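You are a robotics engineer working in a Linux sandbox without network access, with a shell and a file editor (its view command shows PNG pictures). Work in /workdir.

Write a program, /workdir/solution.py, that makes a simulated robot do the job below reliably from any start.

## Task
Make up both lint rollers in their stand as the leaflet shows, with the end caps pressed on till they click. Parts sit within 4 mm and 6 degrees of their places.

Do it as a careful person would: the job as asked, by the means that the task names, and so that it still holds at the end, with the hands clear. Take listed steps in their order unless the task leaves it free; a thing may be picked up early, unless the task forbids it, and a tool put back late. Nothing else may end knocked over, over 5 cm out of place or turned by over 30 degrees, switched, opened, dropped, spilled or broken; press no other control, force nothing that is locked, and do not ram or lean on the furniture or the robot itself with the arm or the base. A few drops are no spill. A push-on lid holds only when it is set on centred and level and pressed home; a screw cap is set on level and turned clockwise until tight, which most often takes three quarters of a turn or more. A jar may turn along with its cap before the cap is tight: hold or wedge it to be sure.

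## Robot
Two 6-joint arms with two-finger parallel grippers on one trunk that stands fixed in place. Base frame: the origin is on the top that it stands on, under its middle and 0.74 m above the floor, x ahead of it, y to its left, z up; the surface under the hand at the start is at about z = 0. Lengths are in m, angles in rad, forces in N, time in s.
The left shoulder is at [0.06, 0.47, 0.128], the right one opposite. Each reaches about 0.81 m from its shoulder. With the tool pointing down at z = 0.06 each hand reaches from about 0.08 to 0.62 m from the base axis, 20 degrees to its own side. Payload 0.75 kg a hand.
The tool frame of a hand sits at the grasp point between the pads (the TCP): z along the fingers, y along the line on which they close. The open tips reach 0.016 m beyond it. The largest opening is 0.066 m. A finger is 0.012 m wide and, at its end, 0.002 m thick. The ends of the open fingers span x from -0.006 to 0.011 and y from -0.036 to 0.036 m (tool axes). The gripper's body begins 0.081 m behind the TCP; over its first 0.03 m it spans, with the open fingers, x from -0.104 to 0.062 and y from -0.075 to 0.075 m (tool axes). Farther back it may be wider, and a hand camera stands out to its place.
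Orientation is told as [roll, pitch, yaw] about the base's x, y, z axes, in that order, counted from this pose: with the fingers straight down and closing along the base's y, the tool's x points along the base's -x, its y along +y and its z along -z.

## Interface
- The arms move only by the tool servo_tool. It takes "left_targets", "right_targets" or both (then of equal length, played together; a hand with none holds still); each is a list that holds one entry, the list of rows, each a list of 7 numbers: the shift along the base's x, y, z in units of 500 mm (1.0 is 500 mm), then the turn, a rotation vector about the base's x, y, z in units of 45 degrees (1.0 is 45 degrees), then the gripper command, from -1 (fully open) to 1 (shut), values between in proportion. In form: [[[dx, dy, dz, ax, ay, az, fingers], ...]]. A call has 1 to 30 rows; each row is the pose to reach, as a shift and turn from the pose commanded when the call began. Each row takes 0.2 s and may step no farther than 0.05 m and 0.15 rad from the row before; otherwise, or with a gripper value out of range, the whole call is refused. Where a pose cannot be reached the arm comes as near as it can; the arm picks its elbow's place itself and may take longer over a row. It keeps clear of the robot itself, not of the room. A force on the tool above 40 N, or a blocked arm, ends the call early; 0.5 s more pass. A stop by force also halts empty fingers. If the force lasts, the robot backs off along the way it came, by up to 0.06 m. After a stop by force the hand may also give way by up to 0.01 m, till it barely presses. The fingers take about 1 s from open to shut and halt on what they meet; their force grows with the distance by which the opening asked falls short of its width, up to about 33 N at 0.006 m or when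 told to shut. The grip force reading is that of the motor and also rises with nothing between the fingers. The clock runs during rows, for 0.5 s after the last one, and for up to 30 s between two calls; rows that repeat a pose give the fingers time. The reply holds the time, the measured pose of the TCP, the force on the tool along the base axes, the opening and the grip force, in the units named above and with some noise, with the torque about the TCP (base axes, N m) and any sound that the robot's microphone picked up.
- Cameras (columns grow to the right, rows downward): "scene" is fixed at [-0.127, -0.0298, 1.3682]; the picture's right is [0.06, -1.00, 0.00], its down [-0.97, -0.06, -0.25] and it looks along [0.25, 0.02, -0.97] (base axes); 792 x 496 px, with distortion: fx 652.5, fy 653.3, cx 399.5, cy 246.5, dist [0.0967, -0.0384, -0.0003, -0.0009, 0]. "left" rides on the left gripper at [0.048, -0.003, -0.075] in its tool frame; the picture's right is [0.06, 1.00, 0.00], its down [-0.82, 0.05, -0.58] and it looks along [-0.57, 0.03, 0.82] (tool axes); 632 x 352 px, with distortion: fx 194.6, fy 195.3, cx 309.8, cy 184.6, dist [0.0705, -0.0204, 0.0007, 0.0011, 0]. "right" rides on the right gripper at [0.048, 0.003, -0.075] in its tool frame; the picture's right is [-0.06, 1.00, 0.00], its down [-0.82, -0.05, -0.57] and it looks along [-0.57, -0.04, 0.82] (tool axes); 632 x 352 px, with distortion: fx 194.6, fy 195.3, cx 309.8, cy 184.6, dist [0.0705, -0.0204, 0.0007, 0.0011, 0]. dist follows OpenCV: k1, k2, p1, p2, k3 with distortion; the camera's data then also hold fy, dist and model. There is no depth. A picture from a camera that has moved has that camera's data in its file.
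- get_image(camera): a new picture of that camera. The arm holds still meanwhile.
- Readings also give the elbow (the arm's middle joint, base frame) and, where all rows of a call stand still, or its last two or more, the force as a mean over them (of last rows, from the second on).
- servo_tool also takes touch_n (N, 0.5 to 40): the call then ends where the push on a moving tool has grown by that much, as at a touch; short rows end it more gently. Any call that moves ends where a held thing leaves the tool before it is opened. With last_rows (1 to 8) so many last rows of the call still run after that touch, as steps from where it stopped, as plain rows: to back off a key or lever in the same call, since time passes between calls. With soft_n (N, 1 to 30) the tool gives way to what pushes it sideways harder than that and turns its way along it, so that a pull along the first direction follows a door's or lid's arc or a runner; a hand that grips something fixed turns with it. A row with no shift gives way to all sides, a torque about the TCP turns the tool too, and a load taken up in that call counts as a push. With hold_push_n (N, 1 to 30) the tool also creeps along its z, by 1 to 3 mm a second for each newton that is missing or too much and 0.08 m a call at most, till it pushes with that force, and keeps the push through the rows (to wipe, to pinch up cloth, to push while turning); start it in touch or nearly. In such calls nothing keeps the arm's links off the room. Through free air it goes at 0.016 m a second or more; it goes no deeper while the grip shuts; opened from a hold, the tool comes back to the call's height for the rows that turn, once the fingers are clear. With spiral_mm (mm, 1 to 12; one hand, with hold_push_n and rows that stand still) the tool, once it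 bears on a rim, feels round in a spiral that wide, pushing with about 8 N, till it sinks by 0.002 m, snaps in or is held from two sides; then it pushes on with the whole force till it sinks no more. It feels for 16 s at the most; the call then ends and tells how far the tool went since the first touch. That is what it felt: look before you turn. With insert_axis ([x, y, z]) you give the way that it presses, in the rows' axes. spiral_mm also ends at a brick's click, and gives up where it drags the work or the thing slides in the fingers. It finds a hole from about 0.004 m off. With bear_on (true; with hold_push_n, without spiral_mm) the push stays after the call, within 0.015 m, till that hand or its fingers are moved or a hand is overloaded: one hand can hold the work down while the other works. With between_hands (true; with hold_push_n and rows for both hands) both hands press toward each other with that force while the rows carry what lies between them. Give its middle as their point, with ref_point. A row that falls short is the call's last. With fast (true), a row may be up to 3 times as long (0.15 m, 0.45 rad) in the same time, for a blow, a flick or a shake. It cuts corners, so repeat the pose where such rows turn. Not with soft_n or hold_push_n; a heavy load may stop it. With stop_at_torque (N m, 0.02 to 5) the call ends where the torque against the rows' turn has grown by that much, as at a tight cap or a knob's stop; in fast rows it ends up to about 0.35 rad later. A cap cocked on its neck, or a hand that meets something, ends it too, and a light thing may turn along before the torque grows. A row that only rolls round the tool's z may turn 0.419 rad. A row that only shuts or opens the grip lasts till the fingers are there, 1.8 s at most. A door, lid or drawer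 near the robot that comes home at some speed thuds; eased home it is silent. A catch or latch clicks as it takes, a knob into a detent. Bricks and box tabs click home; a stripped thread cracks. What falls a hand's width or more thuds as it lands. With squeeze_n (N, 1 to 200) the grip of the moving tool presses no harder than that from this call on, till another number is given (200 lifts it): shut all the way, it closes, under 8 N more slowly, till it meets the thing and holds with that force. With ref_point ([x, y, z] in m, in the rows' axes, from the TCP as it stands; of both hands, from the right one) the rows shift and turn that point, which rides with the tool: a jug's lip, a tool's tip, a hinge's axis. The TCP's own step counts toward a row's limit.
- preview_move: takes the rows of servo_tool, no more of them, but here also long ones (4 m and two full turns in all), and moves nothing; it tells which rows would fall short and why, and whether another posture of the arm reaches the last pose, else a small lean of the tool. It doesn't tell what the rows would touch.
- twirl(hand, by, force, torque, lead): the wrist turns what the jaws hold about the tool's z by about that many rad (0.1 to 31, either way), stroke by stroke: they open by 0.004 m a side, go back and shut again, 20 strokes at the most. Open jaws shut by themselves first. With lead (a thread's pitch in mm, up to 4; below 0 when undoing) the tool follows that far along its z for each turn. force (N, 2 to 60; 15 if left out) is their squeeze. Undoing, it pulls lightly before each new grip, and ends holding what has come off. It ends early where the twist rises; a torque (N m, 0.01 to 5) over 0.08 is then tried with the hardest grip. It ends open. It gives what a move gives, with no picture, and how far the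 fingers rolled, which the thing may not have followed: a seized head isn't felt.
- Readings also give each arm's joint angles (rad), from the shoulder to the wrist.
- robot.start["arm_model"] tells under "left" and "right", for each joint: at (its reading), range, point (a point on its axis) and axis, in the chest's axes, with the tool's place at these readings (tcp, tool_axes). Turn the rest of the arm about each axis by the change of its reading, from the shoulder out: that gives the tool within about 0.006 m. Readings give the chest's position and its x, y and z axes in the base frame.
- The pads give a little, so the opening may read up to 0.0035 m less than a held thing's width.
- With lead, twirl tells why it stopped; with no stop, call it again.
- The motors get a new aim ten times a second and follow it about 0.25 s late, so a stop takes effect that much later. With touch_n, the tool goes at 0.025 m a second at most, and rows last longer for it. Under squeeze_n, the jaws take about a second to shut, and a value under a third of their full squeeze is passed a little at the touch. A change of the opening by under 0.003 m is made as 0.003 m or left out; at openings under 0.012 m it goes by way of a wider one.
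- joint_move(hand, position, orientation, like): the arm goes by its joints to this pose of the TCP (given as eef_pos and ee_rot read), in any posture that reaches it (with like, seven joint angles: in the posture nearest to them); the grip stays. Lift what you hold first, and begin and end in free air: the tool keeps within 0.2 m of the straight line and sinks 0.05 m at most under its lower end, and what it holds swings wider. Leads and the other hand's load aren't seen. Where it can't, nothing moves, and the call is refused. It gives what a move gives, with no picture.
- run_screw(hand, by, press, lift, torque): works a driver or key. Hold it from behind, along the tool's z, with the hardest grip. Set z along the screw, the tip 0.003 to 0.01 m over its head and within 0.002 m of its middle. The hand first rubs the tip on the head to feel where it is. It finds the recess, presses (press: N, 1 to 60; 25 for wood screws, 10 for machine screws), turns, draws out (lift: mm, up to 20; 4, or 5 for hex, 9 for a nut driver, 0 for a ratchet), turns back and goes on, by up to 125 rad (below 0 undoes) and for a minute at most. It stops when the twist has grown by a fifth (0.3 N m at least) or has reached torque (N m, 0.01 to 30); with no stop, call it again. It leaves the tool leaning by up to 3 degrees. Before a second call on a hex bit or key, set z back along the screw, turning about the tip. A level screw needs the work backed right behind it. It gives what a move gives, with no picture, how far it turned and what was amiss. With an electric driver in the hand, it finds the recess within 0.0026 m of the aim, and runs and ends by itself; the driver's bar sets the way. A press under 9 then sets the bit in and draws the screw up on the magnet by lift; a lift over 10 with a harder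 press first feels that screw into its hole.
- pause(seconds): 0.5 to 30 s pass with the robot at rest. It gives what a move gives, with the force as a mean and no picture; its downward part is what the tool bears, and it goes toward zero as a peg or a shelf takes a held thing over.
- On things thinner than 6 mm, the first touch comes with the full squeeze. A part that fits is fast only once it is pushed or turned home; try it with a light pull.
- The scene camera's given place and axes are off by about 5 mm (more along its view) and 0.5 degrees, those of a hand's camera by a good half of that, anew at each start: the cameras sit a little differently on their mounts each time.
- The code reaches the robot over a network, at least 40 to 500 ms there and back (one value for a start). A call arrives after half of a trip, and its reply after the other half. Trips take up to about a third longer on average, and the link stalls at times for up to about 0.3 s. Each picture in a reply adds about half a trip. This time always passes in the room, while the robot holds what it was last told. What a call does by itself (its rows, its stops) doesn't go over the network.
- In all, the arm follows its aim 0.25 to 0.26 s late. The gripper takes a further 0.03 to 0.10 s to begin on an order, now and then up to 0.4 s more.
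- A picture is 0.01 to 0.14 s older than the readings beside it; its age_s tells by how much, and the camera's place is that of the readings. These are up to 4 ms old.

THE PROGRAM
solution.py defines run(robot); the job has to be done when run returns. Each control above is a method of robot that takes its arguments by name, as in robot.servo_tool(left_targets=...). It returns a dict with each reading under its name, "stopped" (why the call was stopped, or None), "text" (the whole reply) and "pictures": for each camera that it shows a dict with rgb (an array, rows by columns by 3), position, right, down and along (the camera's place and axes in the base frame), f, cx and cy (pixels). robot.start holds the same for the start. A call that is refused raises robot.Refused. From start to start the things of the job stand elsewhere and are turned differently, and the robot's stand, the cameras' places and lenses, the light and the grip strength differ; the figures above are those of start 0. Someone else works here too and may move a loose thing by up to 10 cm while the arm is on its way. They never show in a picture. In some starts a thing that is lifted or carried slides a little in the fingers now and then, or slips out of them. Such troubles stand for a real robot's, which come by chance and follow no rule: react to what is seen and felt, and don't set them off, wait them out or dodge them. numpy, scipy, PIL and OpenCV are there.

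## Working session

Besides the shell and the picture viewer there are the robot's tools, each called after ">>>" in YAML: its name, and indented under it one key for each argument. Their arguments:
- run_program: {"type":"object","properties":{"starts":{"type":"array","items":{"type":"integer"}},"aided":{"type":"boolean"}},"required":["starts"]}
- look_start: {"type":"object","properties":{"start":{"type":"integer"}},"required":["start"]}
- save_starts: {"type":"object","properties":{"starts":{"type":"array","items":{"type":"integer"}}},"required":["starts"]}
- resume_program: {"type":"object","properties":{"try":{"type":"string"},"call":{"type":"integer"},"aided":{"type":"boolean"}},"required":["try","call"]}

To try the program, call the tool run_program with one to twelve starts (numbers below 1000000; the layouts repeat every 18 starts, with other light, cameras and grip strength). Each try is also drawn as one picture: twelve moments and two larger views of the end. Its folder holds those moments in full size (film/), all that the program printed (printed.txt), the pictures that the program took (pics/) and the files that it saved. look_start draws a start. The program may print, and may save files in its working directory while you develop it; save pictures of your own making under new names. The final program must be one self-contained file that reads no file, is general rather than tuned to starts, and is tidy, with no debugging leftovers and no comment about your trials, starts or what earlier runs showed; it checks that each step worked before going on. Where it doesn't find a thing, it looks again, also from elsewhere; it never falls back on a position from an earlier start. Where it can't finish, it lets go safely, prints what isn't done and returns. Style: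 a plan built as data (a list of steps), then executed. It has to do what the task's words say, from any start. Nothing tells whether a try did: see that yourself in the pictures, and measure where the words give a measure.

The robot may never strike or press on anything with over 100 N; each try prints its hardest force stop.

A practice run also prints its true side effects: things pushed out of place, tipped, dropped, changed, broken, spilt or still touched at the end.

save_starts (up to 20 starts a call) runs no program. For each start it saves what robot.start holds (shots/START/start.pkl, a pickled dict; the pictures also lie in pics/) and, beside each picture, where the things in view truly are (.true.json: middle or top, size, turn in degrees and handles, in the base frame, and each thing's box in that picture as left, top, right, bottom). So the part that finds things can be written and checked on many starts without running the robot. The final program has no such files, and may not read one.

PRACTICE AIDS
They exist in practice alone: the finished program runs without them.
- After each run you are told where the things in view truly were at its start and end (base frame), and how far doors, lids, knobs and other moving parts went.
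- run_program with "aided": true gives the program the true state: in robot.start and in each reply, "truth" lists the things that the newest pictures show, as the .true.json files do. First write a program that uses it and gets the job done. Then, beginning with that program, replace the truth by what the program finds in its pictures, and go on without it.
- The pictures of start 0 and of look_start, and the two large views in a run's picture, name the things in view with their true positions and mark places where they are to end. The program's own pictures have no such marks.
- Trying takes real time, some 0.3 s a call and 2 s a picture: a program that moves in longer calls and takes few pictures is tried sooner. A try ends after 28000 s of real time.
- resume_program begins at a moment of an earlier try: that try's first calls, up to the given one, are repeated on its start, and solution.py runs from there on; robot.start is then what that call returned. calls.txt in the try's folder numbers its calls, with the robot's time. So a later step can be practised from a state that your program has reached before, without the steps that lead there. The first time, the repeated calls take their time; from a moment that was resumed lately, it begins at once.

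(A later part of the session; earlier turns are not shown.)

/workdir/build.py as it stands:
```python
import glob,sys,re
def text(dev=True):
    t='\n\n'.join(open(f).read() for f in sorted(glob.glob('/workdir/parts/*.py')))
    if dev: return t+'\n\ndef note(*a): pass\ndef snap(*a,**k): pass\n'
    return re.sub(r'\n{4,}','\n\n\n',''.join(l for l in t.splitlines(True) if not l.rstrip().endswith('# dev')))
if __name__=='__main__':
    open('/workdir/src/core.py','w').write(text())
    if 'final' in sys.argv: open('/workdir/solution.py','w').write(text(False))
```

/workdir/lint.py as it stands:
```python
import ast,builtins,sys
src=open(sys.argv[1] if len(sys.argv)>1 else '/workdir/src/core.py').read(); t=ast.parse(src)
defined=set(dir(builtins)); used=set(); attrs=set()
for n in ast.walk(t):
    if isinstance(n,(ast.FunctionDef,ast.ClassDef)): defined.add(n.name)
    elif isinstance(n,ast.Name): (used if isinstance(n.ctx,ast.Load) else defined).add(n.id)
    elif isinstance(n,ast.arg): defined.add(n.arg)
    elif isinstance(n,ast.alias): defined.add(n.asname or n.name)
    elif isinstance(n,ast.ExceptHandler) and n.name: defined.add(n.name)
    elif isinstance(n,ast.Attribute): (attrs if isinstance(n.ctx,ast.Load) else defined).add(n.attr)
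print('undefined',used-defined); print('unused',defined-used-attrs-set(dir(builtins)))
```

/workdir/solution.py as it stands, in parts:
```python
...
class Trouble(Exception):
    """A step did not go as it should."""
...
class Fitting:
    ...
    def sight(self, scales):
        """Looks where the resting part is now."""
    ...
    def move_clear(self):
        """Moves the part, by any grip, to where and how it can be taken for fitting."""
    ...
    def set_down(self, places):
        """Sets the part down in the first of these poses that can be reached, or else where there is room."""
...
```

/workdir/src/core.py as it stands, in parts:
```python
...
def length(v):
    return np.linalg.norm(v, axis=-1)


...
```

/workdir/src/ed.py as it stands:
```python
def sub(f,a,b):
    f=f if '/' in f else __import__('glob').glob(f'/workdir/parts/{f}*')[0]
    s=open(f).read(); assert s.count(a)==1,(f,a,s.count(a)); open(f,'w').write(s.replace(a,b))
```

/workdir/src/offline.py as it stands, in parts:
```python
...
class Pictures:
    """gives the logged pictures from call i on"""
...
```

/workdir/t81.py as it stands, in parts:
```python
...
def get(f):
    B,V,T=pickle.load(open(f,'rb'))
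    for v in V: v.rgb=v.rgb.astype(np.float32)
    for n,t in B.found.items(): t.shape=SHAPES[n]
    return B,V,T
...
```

```bash
cd /workdir && export OMP_NUM_THREADS=1 OPENBLAS_NUM_THREADS=1 && cat > t99.py <<'E'
from t81 import *
run=sys.argv[1]; R=Pictures(run,0); last=None
for i,(n,k,r) in enumerate(R.L[:360]):
    for e in r.get('truth') or []:
        if e['name']==sys.argv[2] and (last is None or length(np.subtract(e['centre'],last))>.0015):
            last=e['centre']; print(i,k,last,e['yaw'])
print([i for i,(n,k,r) in enumerate(R.L[:345]) if i>220 and any(e['name']==sys.argv[2] for e in r.get('truth') or [])])
E
python3 t99.py 036_start230 "long sticky roll"; grep -E "plan|found long|sight (spool|long)" runs/036_start230/out.txt | cut -c1-120
```

```text
0 {} [0.312, 0.456, 0.02] -179.0
294 {'hand': 'left', 'position': [0.32218841041432367, 0.38459879691207666, 0.08314089592614005], 'orientation': [0.3216889813042662, 0.5112528163739825, -1.1999497916637702], 'like': [0.6878022505461837, 0.019737161778523596, 0.0, 2.187888449589517, -0.5537404950579367, 1.27523945216498, -0.33911175651891945]} [0.306, 0.503, 0.02] 2.0
295 {'camera': 'scene'} [0.303, 0.524, 0.02] 2.0
350 {'left_targets': [[[0.0028819748665124267, -0.0013993685970845604, 0.003994705822061351, -0.004824440896614075, -0.009445656300797033, 0.001625521996561897, 1.0], [0.005727514143660906, -0.00278749160481917, 0.008029766536326366, -0.009671018609843204, -0.01888235824716259, 0.0032355574150460327, 1.0], [0.00518396202290361, -0.0027216372333045413, 0.01921103495451143, -0.009987090774309997, -0.018445224042858723, 0.0034209795022461203, 1.0], [0.004645370420004569, -0.0026562310499487207, 0.0303925519773795, -0.010304473705722818, -0.01802044721576002, 0.003600170982912884, 1.0], [0.004111534694913543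, -0.0025912427982890396, 0.04157424711461327, -0.010622764276415638, -0.017607855809162, 0.003773033641473072, 1.0], [0.003582381188424577, -0.002526589780189159, 0.05275614969803022, -0.010941665574585655, -0.01720756664911463, 0.003939800463788653, 1.0], [0.0030578234944491633, -0.002462198922246195, 0.0639382781752803, -0.01126092397141803, -0.016819649283829178, 0.004100715537778423, 1.0], [0.0025377644106724384, -0.002398006580922152, 0.07512064068447666, -0.011580327983358661, -0.016444129536767455, 0.004256029629480592, 1.0], [0.002022097792783728, -0.0023339582240686774, 0.08630323573869275, -0.01189970662090584, -0.01608099313511577, 0.004405996133476776, 1.0], [0.0015107102925235871, -0.0022700080101722975, 0.09748605299430552, -0.012218927319500975, -0.015730189359690987, 0.004550867432676879, 1.0], [0.0015107102925235871, -0.0022700080101722975, 0.09748605299430552, -0.012218927319500975, -0.015730189359690987, 0.004550867432676879, 1.0], [0.0015107102925235871, -0.0022700080101722975, 0.09748605299430552, -0.012218927319500975, -0.015730189359690987, 0.004550867432676879, 1.0], [-0.0007730704693649226, -0.0007803201613973965, 0.0932687500261406, -0.006932368697046061, -0.006129416166359609, 0.0041958281350960545, 1.0], [-0.003097787842381905, 0.0007198120849540857, 0.08908753198073727, -0.0016665448094229272, 0.0034796157969096725, 0.0038208030264657196, 1.0]]]} [0.302, 0.523, 0.064] 3.0
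351 {'hand': 'left', 'position': [0.3149823117683406, 0.43760916516727016, 0.07394299200987489], 'orientation': [-0.019322657590041037, 0.5284625030885861, -1.4406341871329058], 'like': [0.45113002717548495, 0.01092410337630967, 0.0, 2.2073927258653825, -0.4431235389222324, 1.2795280249412442, -0.7779440159021765]} [0.311, 0.442, 0.065] 46.0
352 {'hand': 'left', 'position': [0.31671346026432123, 0.3403682872520203, 0.10168622656431747], 'orientation': [-0.09185100352389708, 0.197695244025204, -1.5179142253052051], 'like': [0.5441929943592535, -0.016523437420171084, 0.0, 2.043928110433256, -0.114467872056683, 1.3039214096744445, -0.9238735059240079]} [0.312, 0.344, 0.083] 58.0
353 {'hand': 'left', 'position': [0.28801963194873675, 0.23519302066942044, 0.19250812045885793], 'orientation': [-0.19288997562981924, -0.17805649644299693, -1.6028192971117772], 'like': [0.6453922685237635, -0.07049460148707916, 0.0, 1.795378480894724, 0.25637022323008335, 1.478432754653315, -1.006396007141304]} [0.287, 0.236, 0.172] 60.0
354 {'hand': 'left', 'position': [0.21948881127423767, 0.16267853033736962, 0.3163634961542745], 'orientation': [-0.2400632738262245, -0.5845137435792841, -1.839547835716676], 'like': [0.7477888944870488, -0.12353446644008272, 0.0, 1.5434868033869373, 0.6278591126864312, 1.657001840296762, -1.0875202279000418]} [0.222, 0.156, 0.296] 49.0
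355 {'hand': 'left', 'position': [0.22228108945281772, 0.10512324993810357, 0.31311491345690545], 'orientation': [-0.175425153465683, -0.7044905666026022, -2.051046830355231], 'like': [0.8161686350097526, 0.03575623124658113, 0.0, 1.410518713505621, 0.7212951480732592, 1.6189085591898664, -1.2344523114326678]} [0.22, 0.103, 0.302] 40.0
357 {'seconds': 2} [0.22, 0.101, 0.302] 39.0
[221, 222, 223, 224, 225, 226, 227, 228, 229, 230, 231, 232, 233, 234, 235, 236, 237, 238, 239, 240, 241, 242, 243, 244, 245, 246, 247, 248, 249, 250, 251, 252, 253, 254, 255, 256, 257, 258, 259, 260, 261, 262, 263, 264, 265, 266, 267, 268, 269, 270, 271, 272, 273, 274, 275, 276, 277, 278, 279, 280, 281, 282, 283, 284, 285, 286, 287, 288, 289, 290, 291, 292, 293, 294, 295, 296, 297, 298, 299, 300, 301, 302, 303, 304, 305, 306, 307, 308, 309, 310, 311, 312, 313, 314, 315, 316, 317, 318, 319, 320, 321, 322, 323, 324, 325, 326, 327, 328, 329, 330, 331, 332, 333, 334, 335, 336, 337, 338, 339, 340, 341, 342, 343, 344]
36 found long roll [ 313.1  505.6   19.5] [ 0. -1.  0.] [0.95, 0.95, 0.95, 0.95, 0.35]
37 plan pink handle right 1.12 slope 25.0 h 59.96 [ 1.   0.3  1.7  0.2  1.6  1. ]
86 plan short roll right 1.83 slope 55.0 h 38.46 [ 1.5 -0.1  2.4 -0.7  1.2  2.1]
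134 plan pink cap right 1.23 slope 55.0 h 19.01 [ 1.  -0.1  2.4 -0.8  1.   2. ]
180 plan white handle left 0.9 slope 15.0 h 76.04 [-0.9 -0.   2.1 -0.2  1.2 -0.8]
232 plan spool left 1.79 slope 45.0 h 54.12 [-1.2  0.1  2.2  0.7  1.4 -2.3]
244 sight spool [-0.1 -0.1  0.3] [-0. -0.  1.] 0.87
246 sight spool [-0. -0.  0.] [-0. -0.  1.] 0.87
286 plan long roll left 1.26 slope 35.0 h 53.72 [-0.6  0.1  2.2  0.5  1.3  0.7]
337 found long roll [ 303.8  574.1   19.5] [ 0. -1.  0.] [0.78, 0.78, 0.78, 0.63, 0.26]
338 plan long roll left 2.13 slope 45.0 h 54.12 [-0.5  0.1  2.3  0.7  1.3  0.7]
342 sight long roll [-0.  -0.7  0.3] [ 0. -1. -0.] 0.81
344 sight long roll [-0.   0.   0.2] [ 0. -1. -0.] 0.84
419 plan white cap left 2.57 slope 45.0 h 17.78 [-1.8 -0.   2.5 -1.7 -0.5  1.2]
497 plan cover left 2.94 slope 55.0 h 117.46 [-1.6  0.   1.9  0.2  0.7 -0.4]
```

```bash
cd /workdir && python3 build.py final && python3 lint.py solution.py; awk 'length>120' solution.py | wc -l; grep -n -E "# dev|note\(|snap\(|truth|pickle|open\(" solution.py; cp solution.py final_v4.py; sed -n '/^SEATED/,/^class Fitting/p' solution.py; sed -n '/^    def take(self):/,/^    def watch(/p' solution.py
```

```text
undefined set()
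unused {'_', 'run'}
0
SEATED = 0.0027     # how far over its seat a part that is home may seem to be
STAGE = 0.02        # how far a part is slid on at a time
HAND_ROOM = 0.13    # how far from a part another one may keep the hands off
TRIES = 7


class Handling:
    """Work on the part of one step, with what it takes to get over mishaps."""

    def __init__(self, bench, step):
        self.bench, self.step, self.part = bench, step, bench.found[step.part]
        earlier = [bench.found[each.part] for each in PLAN[:PLAN.index(step)] if each.hole == step.hole]
        self.roller = [part for part in earlier if part.parent]
        self.beneath = [bench.stand, *self.roller]
        self.arm, self.travel = bench.arms[0], step.mouth - step.seat
        self.origin, self.errands = None, []

    @property
    def watcher(self):
        return self.bench.other(self.arm)

    @property
    def hole(self):
        return self.bench.stand.world @ pose(p=[0, Stand.holes[self.step.hole][0], Stand.height - Stand.depth])

    @property
    def seat(self):
        return self.hole @ pose(p=Z * self.step.seat)

    @property
    def movable(self):
        return self.best_transfer(self.part, self.part.world, LIFT, any_grip=True) is not None

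    def obstacles(self, arm):
        """What an arm has to give room while it handles the part."""
        other = self.bench.other(arm)
        return [*self.bench.obstacles(self.part, *self.beneath, *self.bench.ground), as_obstacle(other, parked(other))]

    def tell_ends(self):
        """Looks into both ends of a part that lies on its side, to tell which of them is the closed one."""
        bench, part, views = self.bench, self.part, []
        for end in (part.at(0), part.at(part.shape.height)):
            options = [(arm, *viewpoints(arm, end, 0.15, 35, [end - part.middle], [
                *self.obstacles(arm), part, *self.beneath, *bench.ground])) for arm in bench.arms]
            arm, joints, costs = min(options, key=lambda option: option[2].min())
            with suppress(Trouble):
                bench.park(bench.other(arm))
                arm.set_grip(WIDEST)
                bench.go(arm, cheapest(joints, costs, "there is nowhere to look from"))
                views.append(bench.look(arm))
        fit_resting(views, part, bench.things, bench.board, [2 * MM])
        turn_right_way(views, part, bench.things)

    def size_up(self):
        self.bench.check()
        if abs(self.part.axis[2]) < 0.5 and self.part.name in (*CAPS, "cover"):
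            self.tell_ends()

    def sight(self, scales):
        """Looks where the resting part is now."""
        part, view, was = self.part, self.bench.look(self.arm), self.part.middle
        spread = np.array([[2, 2, 0.4], [0.6, 0.6, 3 * length(flat(part.axis))]]) * [[MM], [DEG]]
        best_fit([view], part, self.bench.things, [spread * scale for scale in scales], Z * part.shape.height / 2)
        share = likeness([view], part, self.bench.things)[0]
        if share < 0.38 - 0.02 * self.arm.setbacks or length(part.middle - was) > 8 * MM:
            raise Trouble(f"the {part.name} is not where it was")

    def best_transfer(self, part, seat, travel, any_grip=False):
        ground, beneath = self.bench.ground, self.beneath
        if part.parent:
            ground, beneath = ground + beneath, []
        ways = [plan_transfer(arm, part, seat, travel, self.obstacles(arm), ground, beneath, any_grip)
                for arm in self.bench.arms]
        return min(filter(None, ways), key=first, default=None)

    def free_places(self):
        """Poses in which the part can rest on the board, away from the stand; upright and roomy ones come first."""
        bench, part, balls = self.bench, self.part, self.part.shape.balls()
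        for k, count in ((0, 80), (-1, 250)):
            places = random.uniform(-1, 1, (count, 3)) * [*Board.half - 0.03, 0] + Z * Board.height
            seats = bench.board.world @ shifted(random.choice(SPINS, len(places)), places) @ RESTS[part.name][k].pose
            bodies = apply_each(seats, balls[:, :3]), balls[:, 3]
            rooms = np.minimum(gap(bodies, bench.obstacles(part, *bench.ground)), gap(bodies, [bench.stand]) / 2)
            for room, seat in sorted(zip(rooms, seats), key=first, reverse=True):
                if room > 0.02 and not astride(Thing(part.name, seat), bench.board):
                    yield seat

    def move_clear(self):
        """Moves the part, by any grip, to where and how it can be taken for fitting."""
        for place in self.free_places():
            handy = self.best_transfer(Thing(self.part.name, place), self.seat, self.travel)
            way = handy and handy.cost < 8 and self.best_transfer(self.part, place, LIFT, any_grip=True)
            if way:
                self.pick_up(way)
                return self.set_down([place])
        raise Trouble(f"no hand can get at the {self.part.name}")

    def take_hold(self, way):
        bench, part = self.bench, self.part
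        arm = self.arm = way.arm
        bench.park(self.watcher)
        arm.set_grip(opening_for(part))
        bench.go(arm, way.joints, wary=True)
        self.sight((1, 3))
        arm.glide(backed(part.world @ way.grip, 6 * MM), 6 * MM)
        self.sight((1,))
        arm.settle(part.world @ way.grip, 1.2 * MM)
        arm.set_grip(0, GRIPS[part.name].squeeze)
        width = 2 * part.shape.radius_at(min(way.grip[2, 3], part.shape.height - 2 * MM))
        if abs(width - 2 * MM - arm.opening) > 3.5 * MM:
            raise Trouble(f"the fingers missed the {part.name}")
        arm.hold(part)
        bench.outlines.pop(part.name, None)

    def pick_up(self, way):
        self.take_hold(way)
        self.origin = self.part.world
        self.arm.glide(shifted(self.arm.hand.T, Z * LIFT), 6 * MM)

    def tool_for(self, guide, height):
        """The pose of the tool that has the part on the z axis of guide, with its foot at a height."""
        foot = self.part.at(0)
        upright = turned(self.arm.hand.T, swing(self.part.axis, guide[:3, 2]), foot)
        return shifted(upright, apply(guide, Z * height) - foot)

    def open_hand(self):
        self.arm.set_grip(opening_for(self.part))
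        self.arm.glide(backed(self.arm.hand.T, STANDOFF), 8 * MM)

    def put_back(self):
        """Sets the part down where it was taken from, unless the stand is there by now."""
        self.set_down([self.origin] if self.bench.stand.distance(self.origin[:3, 3]) > self.part.shape.radius else [])

    def set_down(self, places):
        """Sets the part down in the first of these poses that can be reached, or else where there is room."""
        bench, arm = self.bench, self.arm
        for seat in (*places, *self.free_places()):
            with suppress(Trouble):
                way = plan_give(arm, seat, LIFT, [*self.obstacles(arm), *self.beneath], bench.ground)
                break
        else:
            raise Trouble(f"there is nowhere to set the {self.part.name} down")
        bench.park(self.watcher)
        bench.go(arm, way[0])
        bench.look(arm)
        arm.glide(self.tool_for(seat, 0), 4 * MM)
        arm.release().T = seat
        self.open_hand()

    def get_clear(self):
        """Gets the hand clear of the work after a mishap."""
        if not self.arm.held and self.part.distance(self.arm.hand.T[:3, 3]) < 0.02:
            self.open_hand()

    def carry_out(self):
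        try:
            for setbacks in range(TRIES):
                while self.errands:
                    self.errands.pop().carry_out()
                self.arm.setbacks = self.watcher.setbacks = setbacks
                try:
                    if setbacks:
                        self.bench.look_again(set() if self.part.parent else {self.part.name})
                    return self.attempt()
                except Trouble as trouble:
                    print(f"With the {self.part.name}: {trouble}.")
                for remedy in (self.arm.wait, self.get_clear):
                    with suppress(Trouble):
                        remedy()
            raise Trouble(f"the {self.part.name} could not be got into place")
        finally:
            if self.arm.held is self.part:
                self.put_back()


class Clearing(Handling):
    """Moves the part of a later step away from a spot."""

    def __init__(self, bench, step, spot):
        super().__init__(bench, step)
        self.spot = spot

    @property
    def in_the_way(self):
        return self.part.distance(self.spot) < HAND_ROOM

    def free_places(self):
        return [place for place in super().free_places()
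                if Thing(self.part.name, place).distance(self.spot) > HAND_ROOM + 0.02]

    def attempt(self):
        if self.arm.held:
            self.set_down([])
        elif self.in_the_way:
            self.size_up()
            self.move_clear()
            self.sight((1, 3))


class Fitting(Handling):
    def take(self):
        part = self.part
        self.size_up()
        way = self.best_transfer(part, self.seat, self.travel)
        if not way:
            raise Trouble(self.make_room())
        if way.reverse:
            part.T = part.T @ reversal(part)
        self.goes, self.sits = 0, False
        self.pick_up(way)

    def make_room(self):
        """Moves a part that cannot be taken for fitting, or else has its nearest neighbour moved; tells what it did."""
        if self.movable:
            self.move_clear()
            return f"the {self.part.name} had to be laid where it can be gripped"
        later = [Clearing(self.bench, step, self.part.middle) for step in PLAN[PLAN.index(self.step) + 1:]]
        for clearing in sorted(later, key=lambda each: each.part.distance(each.spot)):
            if clearing.in_the_way and clearing.movable:
                self.errands.append(clearing)
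                return f"the {clearing.part.name} is in the way"
        return f"no hand can get at the {self.part.name}"

    def watch(self, way):
```

```bash
cd /workdir && export OMP_NUM_THREADS=1 OPENBLAS_NUM_THREADS=1 && python3 - <<'E'
import sys; sys.path.insert(0,'src')
from ed import sub
sub('80','to where and how it can be taken for fitting."""','to where and how it can be taken for fitting; tells whether it could."""')
sub('80','''                return self.set_down([place])
        raise Trouble(f"no hand can get at the {self.part.name}")
''','''                self.set_down([place])
                return True
        return False
''')
sub('80','''            self.move_clear()
            self.sight((1, 3))
''','''            if self.move_clear():
                self.sight((1, 3))
''')
sub('80','''        if self.movable:
            self.move_clear()
''','''        if self.movable and self.move_clear():
''')
E
python3 build.py final && python3 lint.py solution.py; awk 'length>120' solution.py | wc -l; grep -n "move_clear" solution.py; cp solution.py final_v4.py
```

```text
undefined set()
unused {'_', 'run'}
0
1776:    def move_clear(self):
1885:            if self.move_clear():
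1961:        if self.movable and self.move_clear():
```

>>> run_program:
  starts: [246,247,248,249,250,251,252,253,254]

```text
start 246: the program ran to its end; ended at 526 s after 445 calls; force stops 0; side effects: none; picture: runs/037_start246/film.png
truly, at the start (base frame, m): pink roller handle middle [0.312, -0.181, 0.03], turned -90.0 degrees; short sticky roll middle [0.188, -0.191, 0.04], turned 103.0 degrees; white roller handle middle [0.317, 0.219, 0.037], turned -90.0 degrees; blue spool middle [0.278, 0.361, 0.059], turned -147.0 degrees; long sticky roll middle [0.326, 0.283, 0.058], turned -99.0 degrees; clear roller cover middle [0.442, -0.313, 0.073], turned 28.0 degrees; pink end cap middle [0.359, -0.368, 0.008], turned -35.0 degrees; white end cap middle [0.188, 0.051, 0.016], turned -59.0 degrees; roller stand middle [0.315, 0.018, 0.031], turned -90.0 degrees; red felt board middle [0.315, 0.018, 0.019], turned -90.0 degrees; lint roller leaflet middle [0.585, 0.018, 0.133], turned -90.0 degrees; pink t-shirt middle [0.384, -0.506, 0.041], its own corners (two of the hem, then the upper outer ends) [[0.465, -0.51, 0.006], [0.379, -0.529, 0.006], [0.363, -0.424, 0.015], [0.442, -0.565, 0.01]], the middle of its top edge [0.289, -0.453, 0.006], 16% lying open; small washing tub middle [0.39, -0.502, 0.045], turned 90.0 degrees
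truly, at the end (base frame, m): pink roller handle middle [0.315, -0.028, 0.094], turned -82.0 degrees; short sticky roll middle [0.315, -0.028, 0.128], turned 135.0 degrees; white roller handle middle [0.316, 0.06, 0.128], turned -170.0 degrees; long sticky roll middle [0.316, 0.06, 0.178], turned -174.0 degrees; clear roller cover middle [0.316, 0.06, 0.188], turned 134.0 degrees; pink end cap middle [0.315, -0.028, 0.17], turned 71.0 degrees; white end cap middle [0.316, 0.06, 0.239], turned -74.0 degrees; pink t-shirt middle [0.384, -0.506, 0.041], its own corners (two of the hem, then the upper outer ends) [[0.465, -0.51, 0.006], [0.379, -0.529, 0.006], [0.363, -0.424, 0.015], [0.442, -0.565, 0.01]], the middle of its top edge [0.289, -0.453, 0.006], 16% lying open; small washing tub middle [0.39, -0.502, 0.045], turned 90.0 degrees; roller stand middle [0.315, 0.018, 0.031], turned -90.0 degrees; lint roller leaflet middle [0.585, 0.018, 0.133], turned -90.0 degrees; red felt board middle [0.315, 0.018, 0.019], turned -90.0 degrees
Both rollers are made up.

start 247: the program ran to its end; ended at 686 s after 469 calls; force stops 0; side effects: none; picture: runs/037_start247/film.png
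truly, at the start (base frame, m): pink roller handle middle [0.262, -0.231, 0.03], turned -90.0 degrees; short sticky roll middle [0.213, -0.3, 0.04], turned -105.0 degrees; white roller handle middle [0.267, 0.169, 0.037], turned -90.0 degrees; blue spool middle [0.306, 0.349, 0.051], turned 164.0 degrees; long sticky roll middle [0.376, 0.305, 0.058], turned 70.0 degrees; clear roller cover middle [0.146, -0.086, 0.073], turned 143.0 degrees; pink end cap middle [0.106, -0.216, 0.008], turned 120.0 degrees; white end cap middle [0.17, 0.281, 0.016], turned 154.0 degrees; roller stand middle [0.265, -0.032, 0.031], turned -90.0 degrees; red felt board middle [0.265, -0.032, 0.019], turned -90.0 degrees; lint roller leaflet middle [0.526, -0.017, 0.133], turned -88.0 degrees
truly, at the end (base frame, m): pink roller handle middle [0.266, -0.078, 0.094], turned -9.0 degrees; short sticky roll middle [0.265, -0.077, 0.128], turned -151.0 degrees; white roller handle middle [0.265, 0.009, 0.128], turned -160.0 degrees; blue spool middle [0.265, 0.009, 0.179], turned 72.0 degrees; long sticky roll middle [0.265, 0.008, 0.178], turned -21.0 degrees; clear roller cover middle [0.265, 0.01, 0.188], turned 173.0 degrees; pink end cap middle [0.266, -0.078, 0.17], turned 134.0 degrees; white end cap middle [0.265, 0.009, 0.239], turned 64.0 degrees; pink t-shirt middle [0.334, -0.556, 0.041], its own corners (two of the hem, then the upper outer ends) [[0.415, -0.56, 0.006], [0.329, -0.579, 0.006], [0.313, -0.474, 0.015], [0.392, -0.615, 0.01]], the middle of its top edge [0.239, -0.503, 0.006], 16% lying open; small washing tub middle [0.34, -0.552, 0.045], turned 90.0 degrees; lint roller leaflet middle [0.526, -0.017, 0.133], turned -88.0 degrees; roller stand middle [0.265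, -0.032, 0.031], turned -90.0 degrees
Both rollers are made up.

start 248: the program ran to its end; ended at 662 s after 484 calls; force stops 0; side effects: none; picture: runs/037_start248/film.png
truly, at the start (base frame, m): pink roller handle middle [0.212, -0.181, 0.03], turned -90.0 degrees; short sticky roll middle [0.222, -0.254, 0.04], turned -11.0 degrees; white roller handle middle [0.217, 0.219, 0.037], turned -90.0 degrees; blue spool middle [0.291, 0.309, 0.059], turned -43.0 degrees; long sticky roll middle [0.312, 0.456, 0.02], turned -179.0 degrees; clear roller cover middle [0.1, -0.021, 0.073], turned 11.0 degrees; pink end cap middle [0.34, -0.32, 0.016], turned -179.0 degrees; white end cap middle [0.099, 0.068, 0.016], turned 93.0 degrees; pink t-shirt middle [0.284, -0.506, 0.041], its own corners (two of the hem, then the upper outer ends) [[0.365, -0.51, 0.006], [0.279, -0.529, 0.006], [0.263, -0.424, 0.015], [0.342, -0.565, 0.01]], the middle of its top edge [0.189, -0.453, 0.006], 16% lying open; small washing tub middle [0.29, -0.502, 0.045], turned 90.0 degrees; roller stand middle [0.215, 0.018, 0.031], turned -90.0 degrees; lint roller leaflet middle [0.482, -0.04, 0.133], turned -89.0 degrees; red felt board middle [0.215, 0.018, 0.019], turned -90.0 degrees
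truly, at the end (base frame, m): pink roller handle middle [0.216, -0.027, 0.094], turned 7.0 degrees; short sticky roll middle [0.215, -0.027, 0.128], turned 64.0 degrees; white roller handle middle [0.214, 0.06, 0.128], turned -177.0 degrees; long sticky roll middle [0.213, 0.06, 0.178], turned 88.0 degrees; clear roller cover middle [0.214, 0.061, 0.188], turned 42.0 degrees; pink end cap middle [0.216, -0.027, 0.17], turned -74.0 degrees; white end cap middle [0.214, 0.06, 0.239], turned 46.0 degrees; pink t-shirt middle [0.284, -0.506, 0.041], its own corners (two of the hem, then the upper outer ends) [[0.365, -0.51, 0.006], [0.279, -0.529, 0.006], [0.263, -0.424, 0.015], [0.342, -0.565, 0.01]], the middle of its top edge [0.189, -0.453, 0.006], 16% lying open; small washing tub middle [0.29, -0.502, 0.045], turned 90.0 degrees; lint roller leaflet middle [0.482, -0.04, 0.133], turned -89.0 degrees
Both rollers are made up.

start 249: the program ran to its end; ended at 605 s after 474 calls; force stops 0; side effects: none; picture: runs/037_start249/film.png
truly, at the start (base frame, m): pink roller handle middle [0.263, -0.231, 0.03], turned -90.0 degrees; short sticky roll middle [0.273, -0.325, 0.04], turned -19.0 degrees; white roller handle middle [0.267, 0.169, 0.037], turned -90.0 degrees; blue spool middle [0.41, 0.345, 0.051], turned -128.0 degrees; long sticky roll middle [0.126, 0.074, 0.058], turned -155.0 degrees; clear roller cover middle [0.327, -0.413, 0.065], turned -38.0 degrees; pink end cap middle [0.325, -0.315, 0.016], turned 175.0 degrees; white end cap middle [0.421, 0.273, 0.012], turned 128.0 degrees; roller stand middle [0.265, -0.032, 0.031], turned -90.0 degrees; lint roller leaflet middle [0.53, -0.056, 0.133], turned -90.0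 degrees; red felt board middle [0.265, -0.032, 0.019], turned -90.0 degrees; pink t-shirt middle [0.334, -0.556, 0.041], its own corners (two of the hem, then the upper outer ends) [[0.415, -0.56, 0.006], [0.329, -0.579, 0.006], [0.314, -0.474, 0.015], [0.392, -0.615, 0.01]], the middle of its top edge [0.239, -0.503, 0.006], 16% lying open; small washing tub middle [0.34, -0.552, 0.045], turned 90.0 degrees
truly, at the end (base frame, m): short sticky roll middle [0.266, -0.077, 0.128], turned 74.0 degrees; white roller handle middle [0.265, 0.009, 0.128], turned -159.0 degrees; long sticky roll middle [0.265, 0.011, 0.178], turned 162.0 degrees; clear roller cover middle [0.265, 0.009, 0.188], turned 82.0 degrees; pink end cap middle [0.266, -0.077, 0.17], turned -64.0 degrees; white end cap middle [0.265, 0.009, 0.239], turned 54.0 degrees; pink t-shirt middle [0.334, -0.556, 0.041], its own corners (two of the hem, then the upper outer ends) [[0.415, -0.56, 0.006], [0.329, -0.579, 0.006], [0.314, -0.474, 0.015], [0.392, -0.615, 0.01]], the middle of its top edge [0.239, -0.503, 0.006], 16% lying open; small washing tub middle [0.34, -0.552, 0.045], turned 90.0 degrees; lint roller leaflet middle [0.53, -0.056, 0.133], turned -90.0 degrees; roller stand middle [0.265, -0.032, 0.031], turned -90.0 degrees
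Both rollers are made up.

start 250: the program ran to its end; ended at 614 s after 485 calls; force stops 1, the hardest at 40 N; side effects: none; picture: runs/037_start250/film.png
truly, at the start (base frame, m): pink roller handle middle [0.363, -0.181, 0.03], turned -90.0 degrees; short sticky roll middle [0.347, -0.313, 0.04], turned 178.0 degrees; white roller handle middle [0.367, 0.219, 0.037], turned -90.0 degrees; blue spool middle [0.273, 0.122, 0.059], turned -109.0 degrees; long sticky roll middle [0.146, 0.027, 0.019], turned -84.0 degrees; clear roller cover middle [0.246, -0.223, 0.073], turned -177.0 degrees; pink end cap middle [0.255, -0.079, 0.016], turned -72.0 degrees; white end cap middle [0.41, 0.328, 0.016], turned 138.0 degrees; roller stand middle [0.365, 0.018, 0.031], turned -90.0 degrees; red felt board middle [0.365, 0.018, 0.019], turned -90.0 degrees; lint roller leaflet middle [0.626, 0.025, 0.133], turned -88.0 degrees; pink t-shirt middle [0.434, -0.506, 0.041], its own corners (two of the hem, then the upper outer ends) [[0.515, -0.509, 0.006], [0.429, -0.529, 0.006], [0.414, -0.424, 0.015], [0.492, -0.565, 0.01]], the middle of its top edge [0.339, -0.452, 0.006], 16% lying open; small washing tub middle [0.44, -0.502, 0.045], turned 90.0 degrees
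truly, at the end (base frame, m): pink roller handle middle [0.366, -0.027, 0.094], turned -23.0 degrees; short sticky roll middle [0.366, -0.028, 0.128], turned -45.0 degrees; white roller handle middle [0.366, 0.06, 0.128], turned 158.0 degrees; blue spool middle [0.365, 0.06, 0.179], turned -155.0 degrees; long sticky roll middle [0.364, 0.06, 0.178], turned -45.0 degrees; clear roller cover middle [0.366, 0.06, 0.188], turned -134.0 degrees; pink end cap middle [0.366, -0.027, 0.17], turned -88.0 degrees; white end cap middle [0.366, 0.06, 0.239], turned 61.0 degrees; pink t-shirt middle [0.434, -0.506, 0.041], its own corners (two of the hem, then the upper outer ends) [[0.515, -0.509, 0.006], [0.429, -0.529, 0.006], [0.414, -0.424, 0.015], [0.492, -0.565, 0.01]], the middle of its top edge [0.339, -0.452, 0.006], 16% lying open; small washing tub middle [0.44, -0.502, 0.045], turned 90.0 degrees; roller stand middle [0.365, 0.018, 0.031], turned -90.0 degrees; red felt board middle [0.365, 0.018, 0.019], turned -90.0 degrees
With the cover: the left arm stopped: stopped (left hand): the force on the tool passed its limit at 40 N (the readings are from after the stop); the commanded pose is now the measured one.
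Both rollers are made up.

start 251: the program ran to its end; ended at 658 s after 480 calls; force stops 0; side effects: none; picture: runs/037_start251/film.png
truly, at the start (base frame, m): pink roller handle middle [0.263, -0.181, 0.03], turned -90.0 degrees; short sticky roll middle [0.26, -0.281, 0.04], turned 104.0 degrees; white roller handle middle [0.267, 0.219, 0.037], turned -90.0 degrees; blue spool middle [0.222, 0.346, 0.059], turned 152.0 degrees; long sticky roll middle [0.141, 0.083, 0.058], turned 114.0 degrees; clear roller cover middle [0.278, -0.37, 0.065], turned 111.0 degrees; pink end cap middle [0.141, -0.191, 0.016], turned 0.0 degrees; white end cap middle [0.306, 0.328, 0.016], turned 59.0 degrees; roller stand middle [0.265, 0.018, 0.031], turned -90.0 degrees; lint roller leaflet middle [0.535, 0.018, 0.133], turned -90.0 degrees; red felt board middle [0.265, 0.018, 0.019], turned -90.0 degrees; pink t-shirt middle [0.334, -0.506, 0.041], its own corners (two of the hem, then the upper outer ends) [[0.415, -0.51, 0.006], [0.329, -0.529, 0.006], [0.314, -0.424, 0.015], [0.392, -0.565, 0.01]], the middle of its top edge [0.239, -0.453, 0.006], 16% lying open; small washing tub middle [0.34, -0.502, 0.045], turned 90.0 degrees
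truly, at the end (base frame, m): pink roller handle middle [0.266, -0.027, 0.094], turned -8.0 degrees; short sticky roll middle [0.265, -0.027, 0.128], turned -167.0 degrees; white roller handle middle [0.265, 0.06, 0.128], turned -174.0 degrees; long sticky roll middle [0.264, 0.06, 0.178], turned 97.0 degrees; clear roller cover middle [0.265, 0.061, 0.188], turned -115.0 degrees; pink end cap middle [0.266, -0.027, 0.17], turned 44.0 degrees; white end cap middle [0.265, 0.06, 0.239], turned -32.0 degrees; pink t-shirt middle [0.334, -0.506, 0.041], its own corners (two of the hem, then the upper outer ends) [[0.415, -0.51, 0.006], [0.329, -0.529, 0.006], [0.314, -0.424, 0.015], [0.392, -0.565, 0.01]], the middle of its top edge [0.239, -0.453, 0.006], 16% lying open; small washing tub middle [0.34, -0.502, 0.045], turned 90.0 degrees; lint roller leaflet middle [0.535, 0.018, 0.133], turned -90.0 degrees; roller stand middle [0.265, 0.018, 0.031], turned -90.0 degrees
Both rollers are made up.

start 252: the program ran to its end; ended at 594 s after 441 calls; force stops 0; side effects: none; picture: runs/037_start252/film.png
truly, at the start (base frame, m): pink roller handle middle [0.262, -0.231, 0.03], turned -90.0 degrees; short sticky roll middle [0.17, -0.04, 0.04], turned 31.0 degrees; white roller handle middle [0.267, 0.169, 0.037], turned -90.0 degrees; blue spool middle [0.397, 0.306, 0.059], turned -71.0 degrees; long sticky roll middle [0.158, 0.263, 0.058], turned -158.0 degrees; clear roller cover middle [0.279, -0.32, 0.073], turned -107.0 degrees; pink end cap middle [0.166, 0.027, 0.016], turned -60.0 degrees; white end cap middle [0.215, 0.106, 0.016], turned -172.0 degrees; roller stand middle [0.265, -0.032, 0.031], turned -90.0 degrees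; red felt board middle [0.265, -0.032, 0.019], turned -90.0 degrees; lint roller leaflet middle [0.522, -0.034, 0.133], turned -89.0 degrees
truly, at the end (base frame, m): pink roller handle middle [0.266, -0.078, 0.094], turned -24.0 degrees; short sticky roll middle [0.266, -0.078, 0.128], turned 31.0 degrees; white roller handle middle [0.265, 0.01, 0.128], turned -175.0 degrees; long sticky roll middle [0.264, 0.009, 0.178], turned 123.0 degrees; clear roller cover middle [0.266, 0.01, 0.188], turned -15.0 degrees; pink end cap middle [0.266, -0.078, 0.17], turned -59.0 degrees; white end cap middle [0.265, 0.01, 0.239], turned -96.0 degrees; pink t-shirt middle [0.334, -0.556, 0.041], its own corners (two of the hem, then the upper outer ends) [[0.415, -0.56, 0.006], [0.329, -0.579, 0.006], [0.313, -0.474, 0.015], [0.392, -0.615, 0.01]], the middle of its top edge [0.239, -0.503, 0.006], 16% lying open; small washing tub middle [0.34, -0.552, 0.045], turned 90.0 degrees; lint roller leaflet middle [0.522, -0.034, 0.133], turned -89.0 degrees; roller stand middle [0.265, -0.032, 0.031], turned -90.0 degrees
Both rollers are made up.

start 253: the program ran to its end; ended at 615 s after 468 calls; force stops 0; side effects: none; picture: runs/037_start253/film.png
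truly, at the start (base frame, m): pink roller handle middle [0.263, -0.231, 0.03], turned -90.0 degrees; short sticky roll middle [0.255, -0.323, 0.04], turned 168.0 degrees; white roller handle middle [0.267, 0.169, 0.037], turned -90.0 degrees; blue spool middle [0.395, 0.293, 0.059], turned -150.0 degrees; long sticky roll middle [0.103, 0.301, 0.05], turned 158.0 degrees; clear roller cover middle [0.401, -0.334, 0.073], turned 118.0 degrees; pink end cap middle [0.114, -0.093, 0.013], turned 153.0 degrees; white end cap middle [0.171, 0.241, 0.016], turned 6.0 degrees; roller stand middle [0.265, -0.032, 0.031], turned -90.0 degrees; red felt board middle [0.265, -0.032, 0.019], turned -90.0 degrees; lint roller leaflet middle [0.531, -0.014, 0.133], turned -89.0 degrees
truly, at the end (base frame, m): pink roller handle middle [0.265, -0.079, 0.094], turned -51.0 degrees; short sticky roll middle [0.265, -0.078, 0.128], turned -103.0 degrees; white roller handle middle [0.266, 0.01, 0.128], turned -158.0 degrees; blue spool middle [0.265, 0.01, 0.179], turned 122.0 degrees; long sticky roll middle [0.266, 0.011, 0.178], turned -110.0 degrees; clear roller cover middle [0.266, 0.009, 0.188], turned -137.0 degrees; pink end cap middle [0.265, -0.079, 0.17], turned -130.0 degrees; white end cap middle [0.266, 0.01, 0.239], turned 66.0 degrees; pink t-shirt middle [0.334, -0.556, 0.041], its own corners (two of the hem, then the upper outer ends) [[0.415, -0.56, 0.006], [0.329, -0.579, 0.006], [0.314, -0.474, 0.015], [0.392, -0.615, 0.01]], the middle of its top edge [0.239, -0.503, 0.006], 16% lying open; small washing tub middle [0.34, -0.552, 0.045], turned 90.0 degrees; lint roller leaflet middle [0.531, -0.014, 0.133], turned -89.0 degrees; roller stand middle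 [0.265, -0.032, 0.031], turned -90.0 degrees; red felt board middle [0.265, -0.032, 0.019], turned -90.0 degrees
Both rollers are made up.

start 254: the program ran to its end; ended at 504 s after 430 calls; force stops 0; side effects: none; picture: runs/037_start254/film.png
truly, at the start (base frame, m): pink roller handle middle [0.363, -0.231, 0.03], turned -90.0 degrees; short sticky roll middle [0.35, -0.351, 0.04], turned 178.0 degrees; white roller handle middle [0.367, 0.169, 0.037], turned -90.0 degrees; blue spool middle [0.235, 0.022, 0.059], turned 51.0 degrees; long sticky roll middle [0.446, 0.281, 0.058], turned 96.0 degrees; clear roller cover middle [0.426, -0.353, 0.073], turned 93.0 degrees; pink end cap middle [0.202, -0.079, 0.008], turned -134.0 degrees; white end cap middle [0.214, 0.204, 0.013], turned 176.0 degrees; roller stand middle [0.365, -0.032, 0.031], turned -90.0 degrees; red felt board middle [0.365, -0.032, 0.019], turned -90.0 degrees; lint roller leaflet middle [0.622, -0.037, 0.133], turned -90.0 degrees
truly, at the end (base frame, m): pink roller handle middle [0.365, -0.079, 0.094], turned -55.0 degrees; short sticky roll middle [0.364, -0.079, 0.128], turned -108.0 degrees; white roller handle middle [0.365, 0.01, 0.128], turned -162.0 degrees; long sticky roll middle [0.364, 0.01, 0.178], turned 4.0 degrees; clear roller cover middle [0.366, 0.009, 0.188], turned -161.0 degrees; pink end cap middle [0.365, -0.079, 0.17], turned -119.0 degrees; white end cap middle [0.365, 0.01, 0.239], turned -47.0 degrees; pink t-shirt middle [0.434, -0.556, 0.041], its own corners (two of the hem, then the upper outer ends) [[0.515, -0.559, 0.006], [0.429, -0.579, 0.006], [0.414, -0.474, 0.015], [0.492, -0.615, 0.01]], the middle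 of its top edge [0.339, -0.502, 0.006], 16% lying open; small washing tub middle [0.44, -0.552, 0.045], turned 90.0 degrees; roller stand middle [0.365, -0.032, 0.031], turned -90.0 degrees; red felt board middle [0.365, -0.032, 0.019], turned -90.0 degrees; lint roller leaflet middle [0.622, -0.037, 0.133], turned -90.0 degrees
Both rollers are made up.
```

```bash
cd /workdir && cmp solution.py final_v4.py && echo same && ls runs | tail -12 && ls runs/037_start250 && cat runs/037_start250/printed.txt && grep -n -i "pause\|stop" runs/037_start250/calls.txt | head -40 && wc -l runs/037_start250/calls.txt solution.py
```

```text
same
036_start229
036_start230
036_start232
037_start246
037_start247
037_start248
037_start249
037_start250
037_start251
037_start252
037_start253
037_start254
calls.txt
film
film.png
pics
printed.txt
solution.py
With the cover: the left arm stopped: stopped (left hand): the force on the tool passed its limit at 40 N (the readings are from after the stop); the commanded pose is now the measured one.
Both rollers are made up.
420:420 538.7 s pause
   485 runs/037_start250/calls.txt
  2103 solution.py
  2588 total
```

```bash
cd /workdir && cat t92.py && tail -60 runs/037_start250/calls.txt | cut -c1-220 && ls runs/037_start250/pics | tail -50
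```

```text
import sys; sys.path.insert(0,'src')
import cv2, numpy as np, viz, glob
r='runs/033_start232/pics/'
names='433_right 434_left 436_right 437_left 439_right 442_right 446_right 449_right 452_right 453_left 456_right 457_left 461_right 462_left 473_right 472_left 482_right 483_left 492_left 505_left'.split()
ims=[cv2.imread(r+n+'.png')[::-1,::-1,::-1][:,130:500] for n in names]
viz.sheet(ims,'a',5,.85,names,gamma=.8)
426 542.1 s get_image
427 543.2 s joint_move
428 544.5 s joint_move
429 545.6 s joint_move
430 545.8 s get_image
431 547.0 s joint_move
432 547.2 s get_image
433 547.5 s get_image
434 548.9 s get_image
435 549.9 s joint_move
436 550.9 s joint_move
437 551.8 s joint_move
438 552.7 s joint_move
439 552.8 s get_image
440 553.1 s get_image
441 555.0 s joint_move
442 555.9 s joint_move
443 556.7 s joint_move
444 557.6 s joint_move
445 558.5 s joint_move
446 559.4 s joint_move
447 560.3 s joint_move
448 560.4 s get_image
449 560.7 s get_image
450 562.6 s joint_move
451 563.5 s joint_move
452 564.4 s joint_move
453 565.2 s joint_move
454 566.1 s joint_move
455 566.3 s get_image
456 566.6 s get_image
457 571.8 s servo_tool
458 572.0 s get_image
459 572.3 s get_image
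460 576.1 s servo_tool
461 579.4 s servo_tool
462 582.6 s servo_tool
463 585.9 s servo_tool
464 589.1 s servo_tool
465 591.4 s servo_tool
466 591.6 s get_image
467 591.9 s get_image
468 593.4 s joint_move
469 594.2 s joint_move
470 595.1 s joint_move
471 595.3 s get_image
472 595.6 s get_image
473 599.4 s servo_tool
474 599.6 s get_image
475 599.9 s get_image
476 601.8 s servo_tool
477 605.0 s servo_tool
478 605.2 s get_image
479 605.5 s get_image
480 608.0 s joint_move
481 609.5 s joint_move
482 610.7 s joint_move
483 612.0 s joint_move
484 613.2 s joint_move
485 614.4 s joint_move
443_left.json
443_left.png
450_scene.json
450_scene.png
451_left.json
451_left.png
452_right.json
452_right.png
455_scene.json
455_scene.png
459_scene.json
459_scene.png
461_right.json
461_right.png
462_left.json
462_left.png
463_scene.json
463_scene.png
468_right.json
468_right.png
469_left.json
469_left.png
477_right.json
477_right.png
478_left.json
478_left.png
484_right.json
484_right.png
485_left.json
485_left.png
487_right.json
487_right.png
488_left.json
488_left.png
496_right.json
496_right.png
497_left.json
497_left.png
501_right.json
501_right.png
502_left.json
502_left.png
504_right.json
504_right.png
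505_left.json
505_left.png
508_right.json
508_right.png
509_left.json
509_left.png
```

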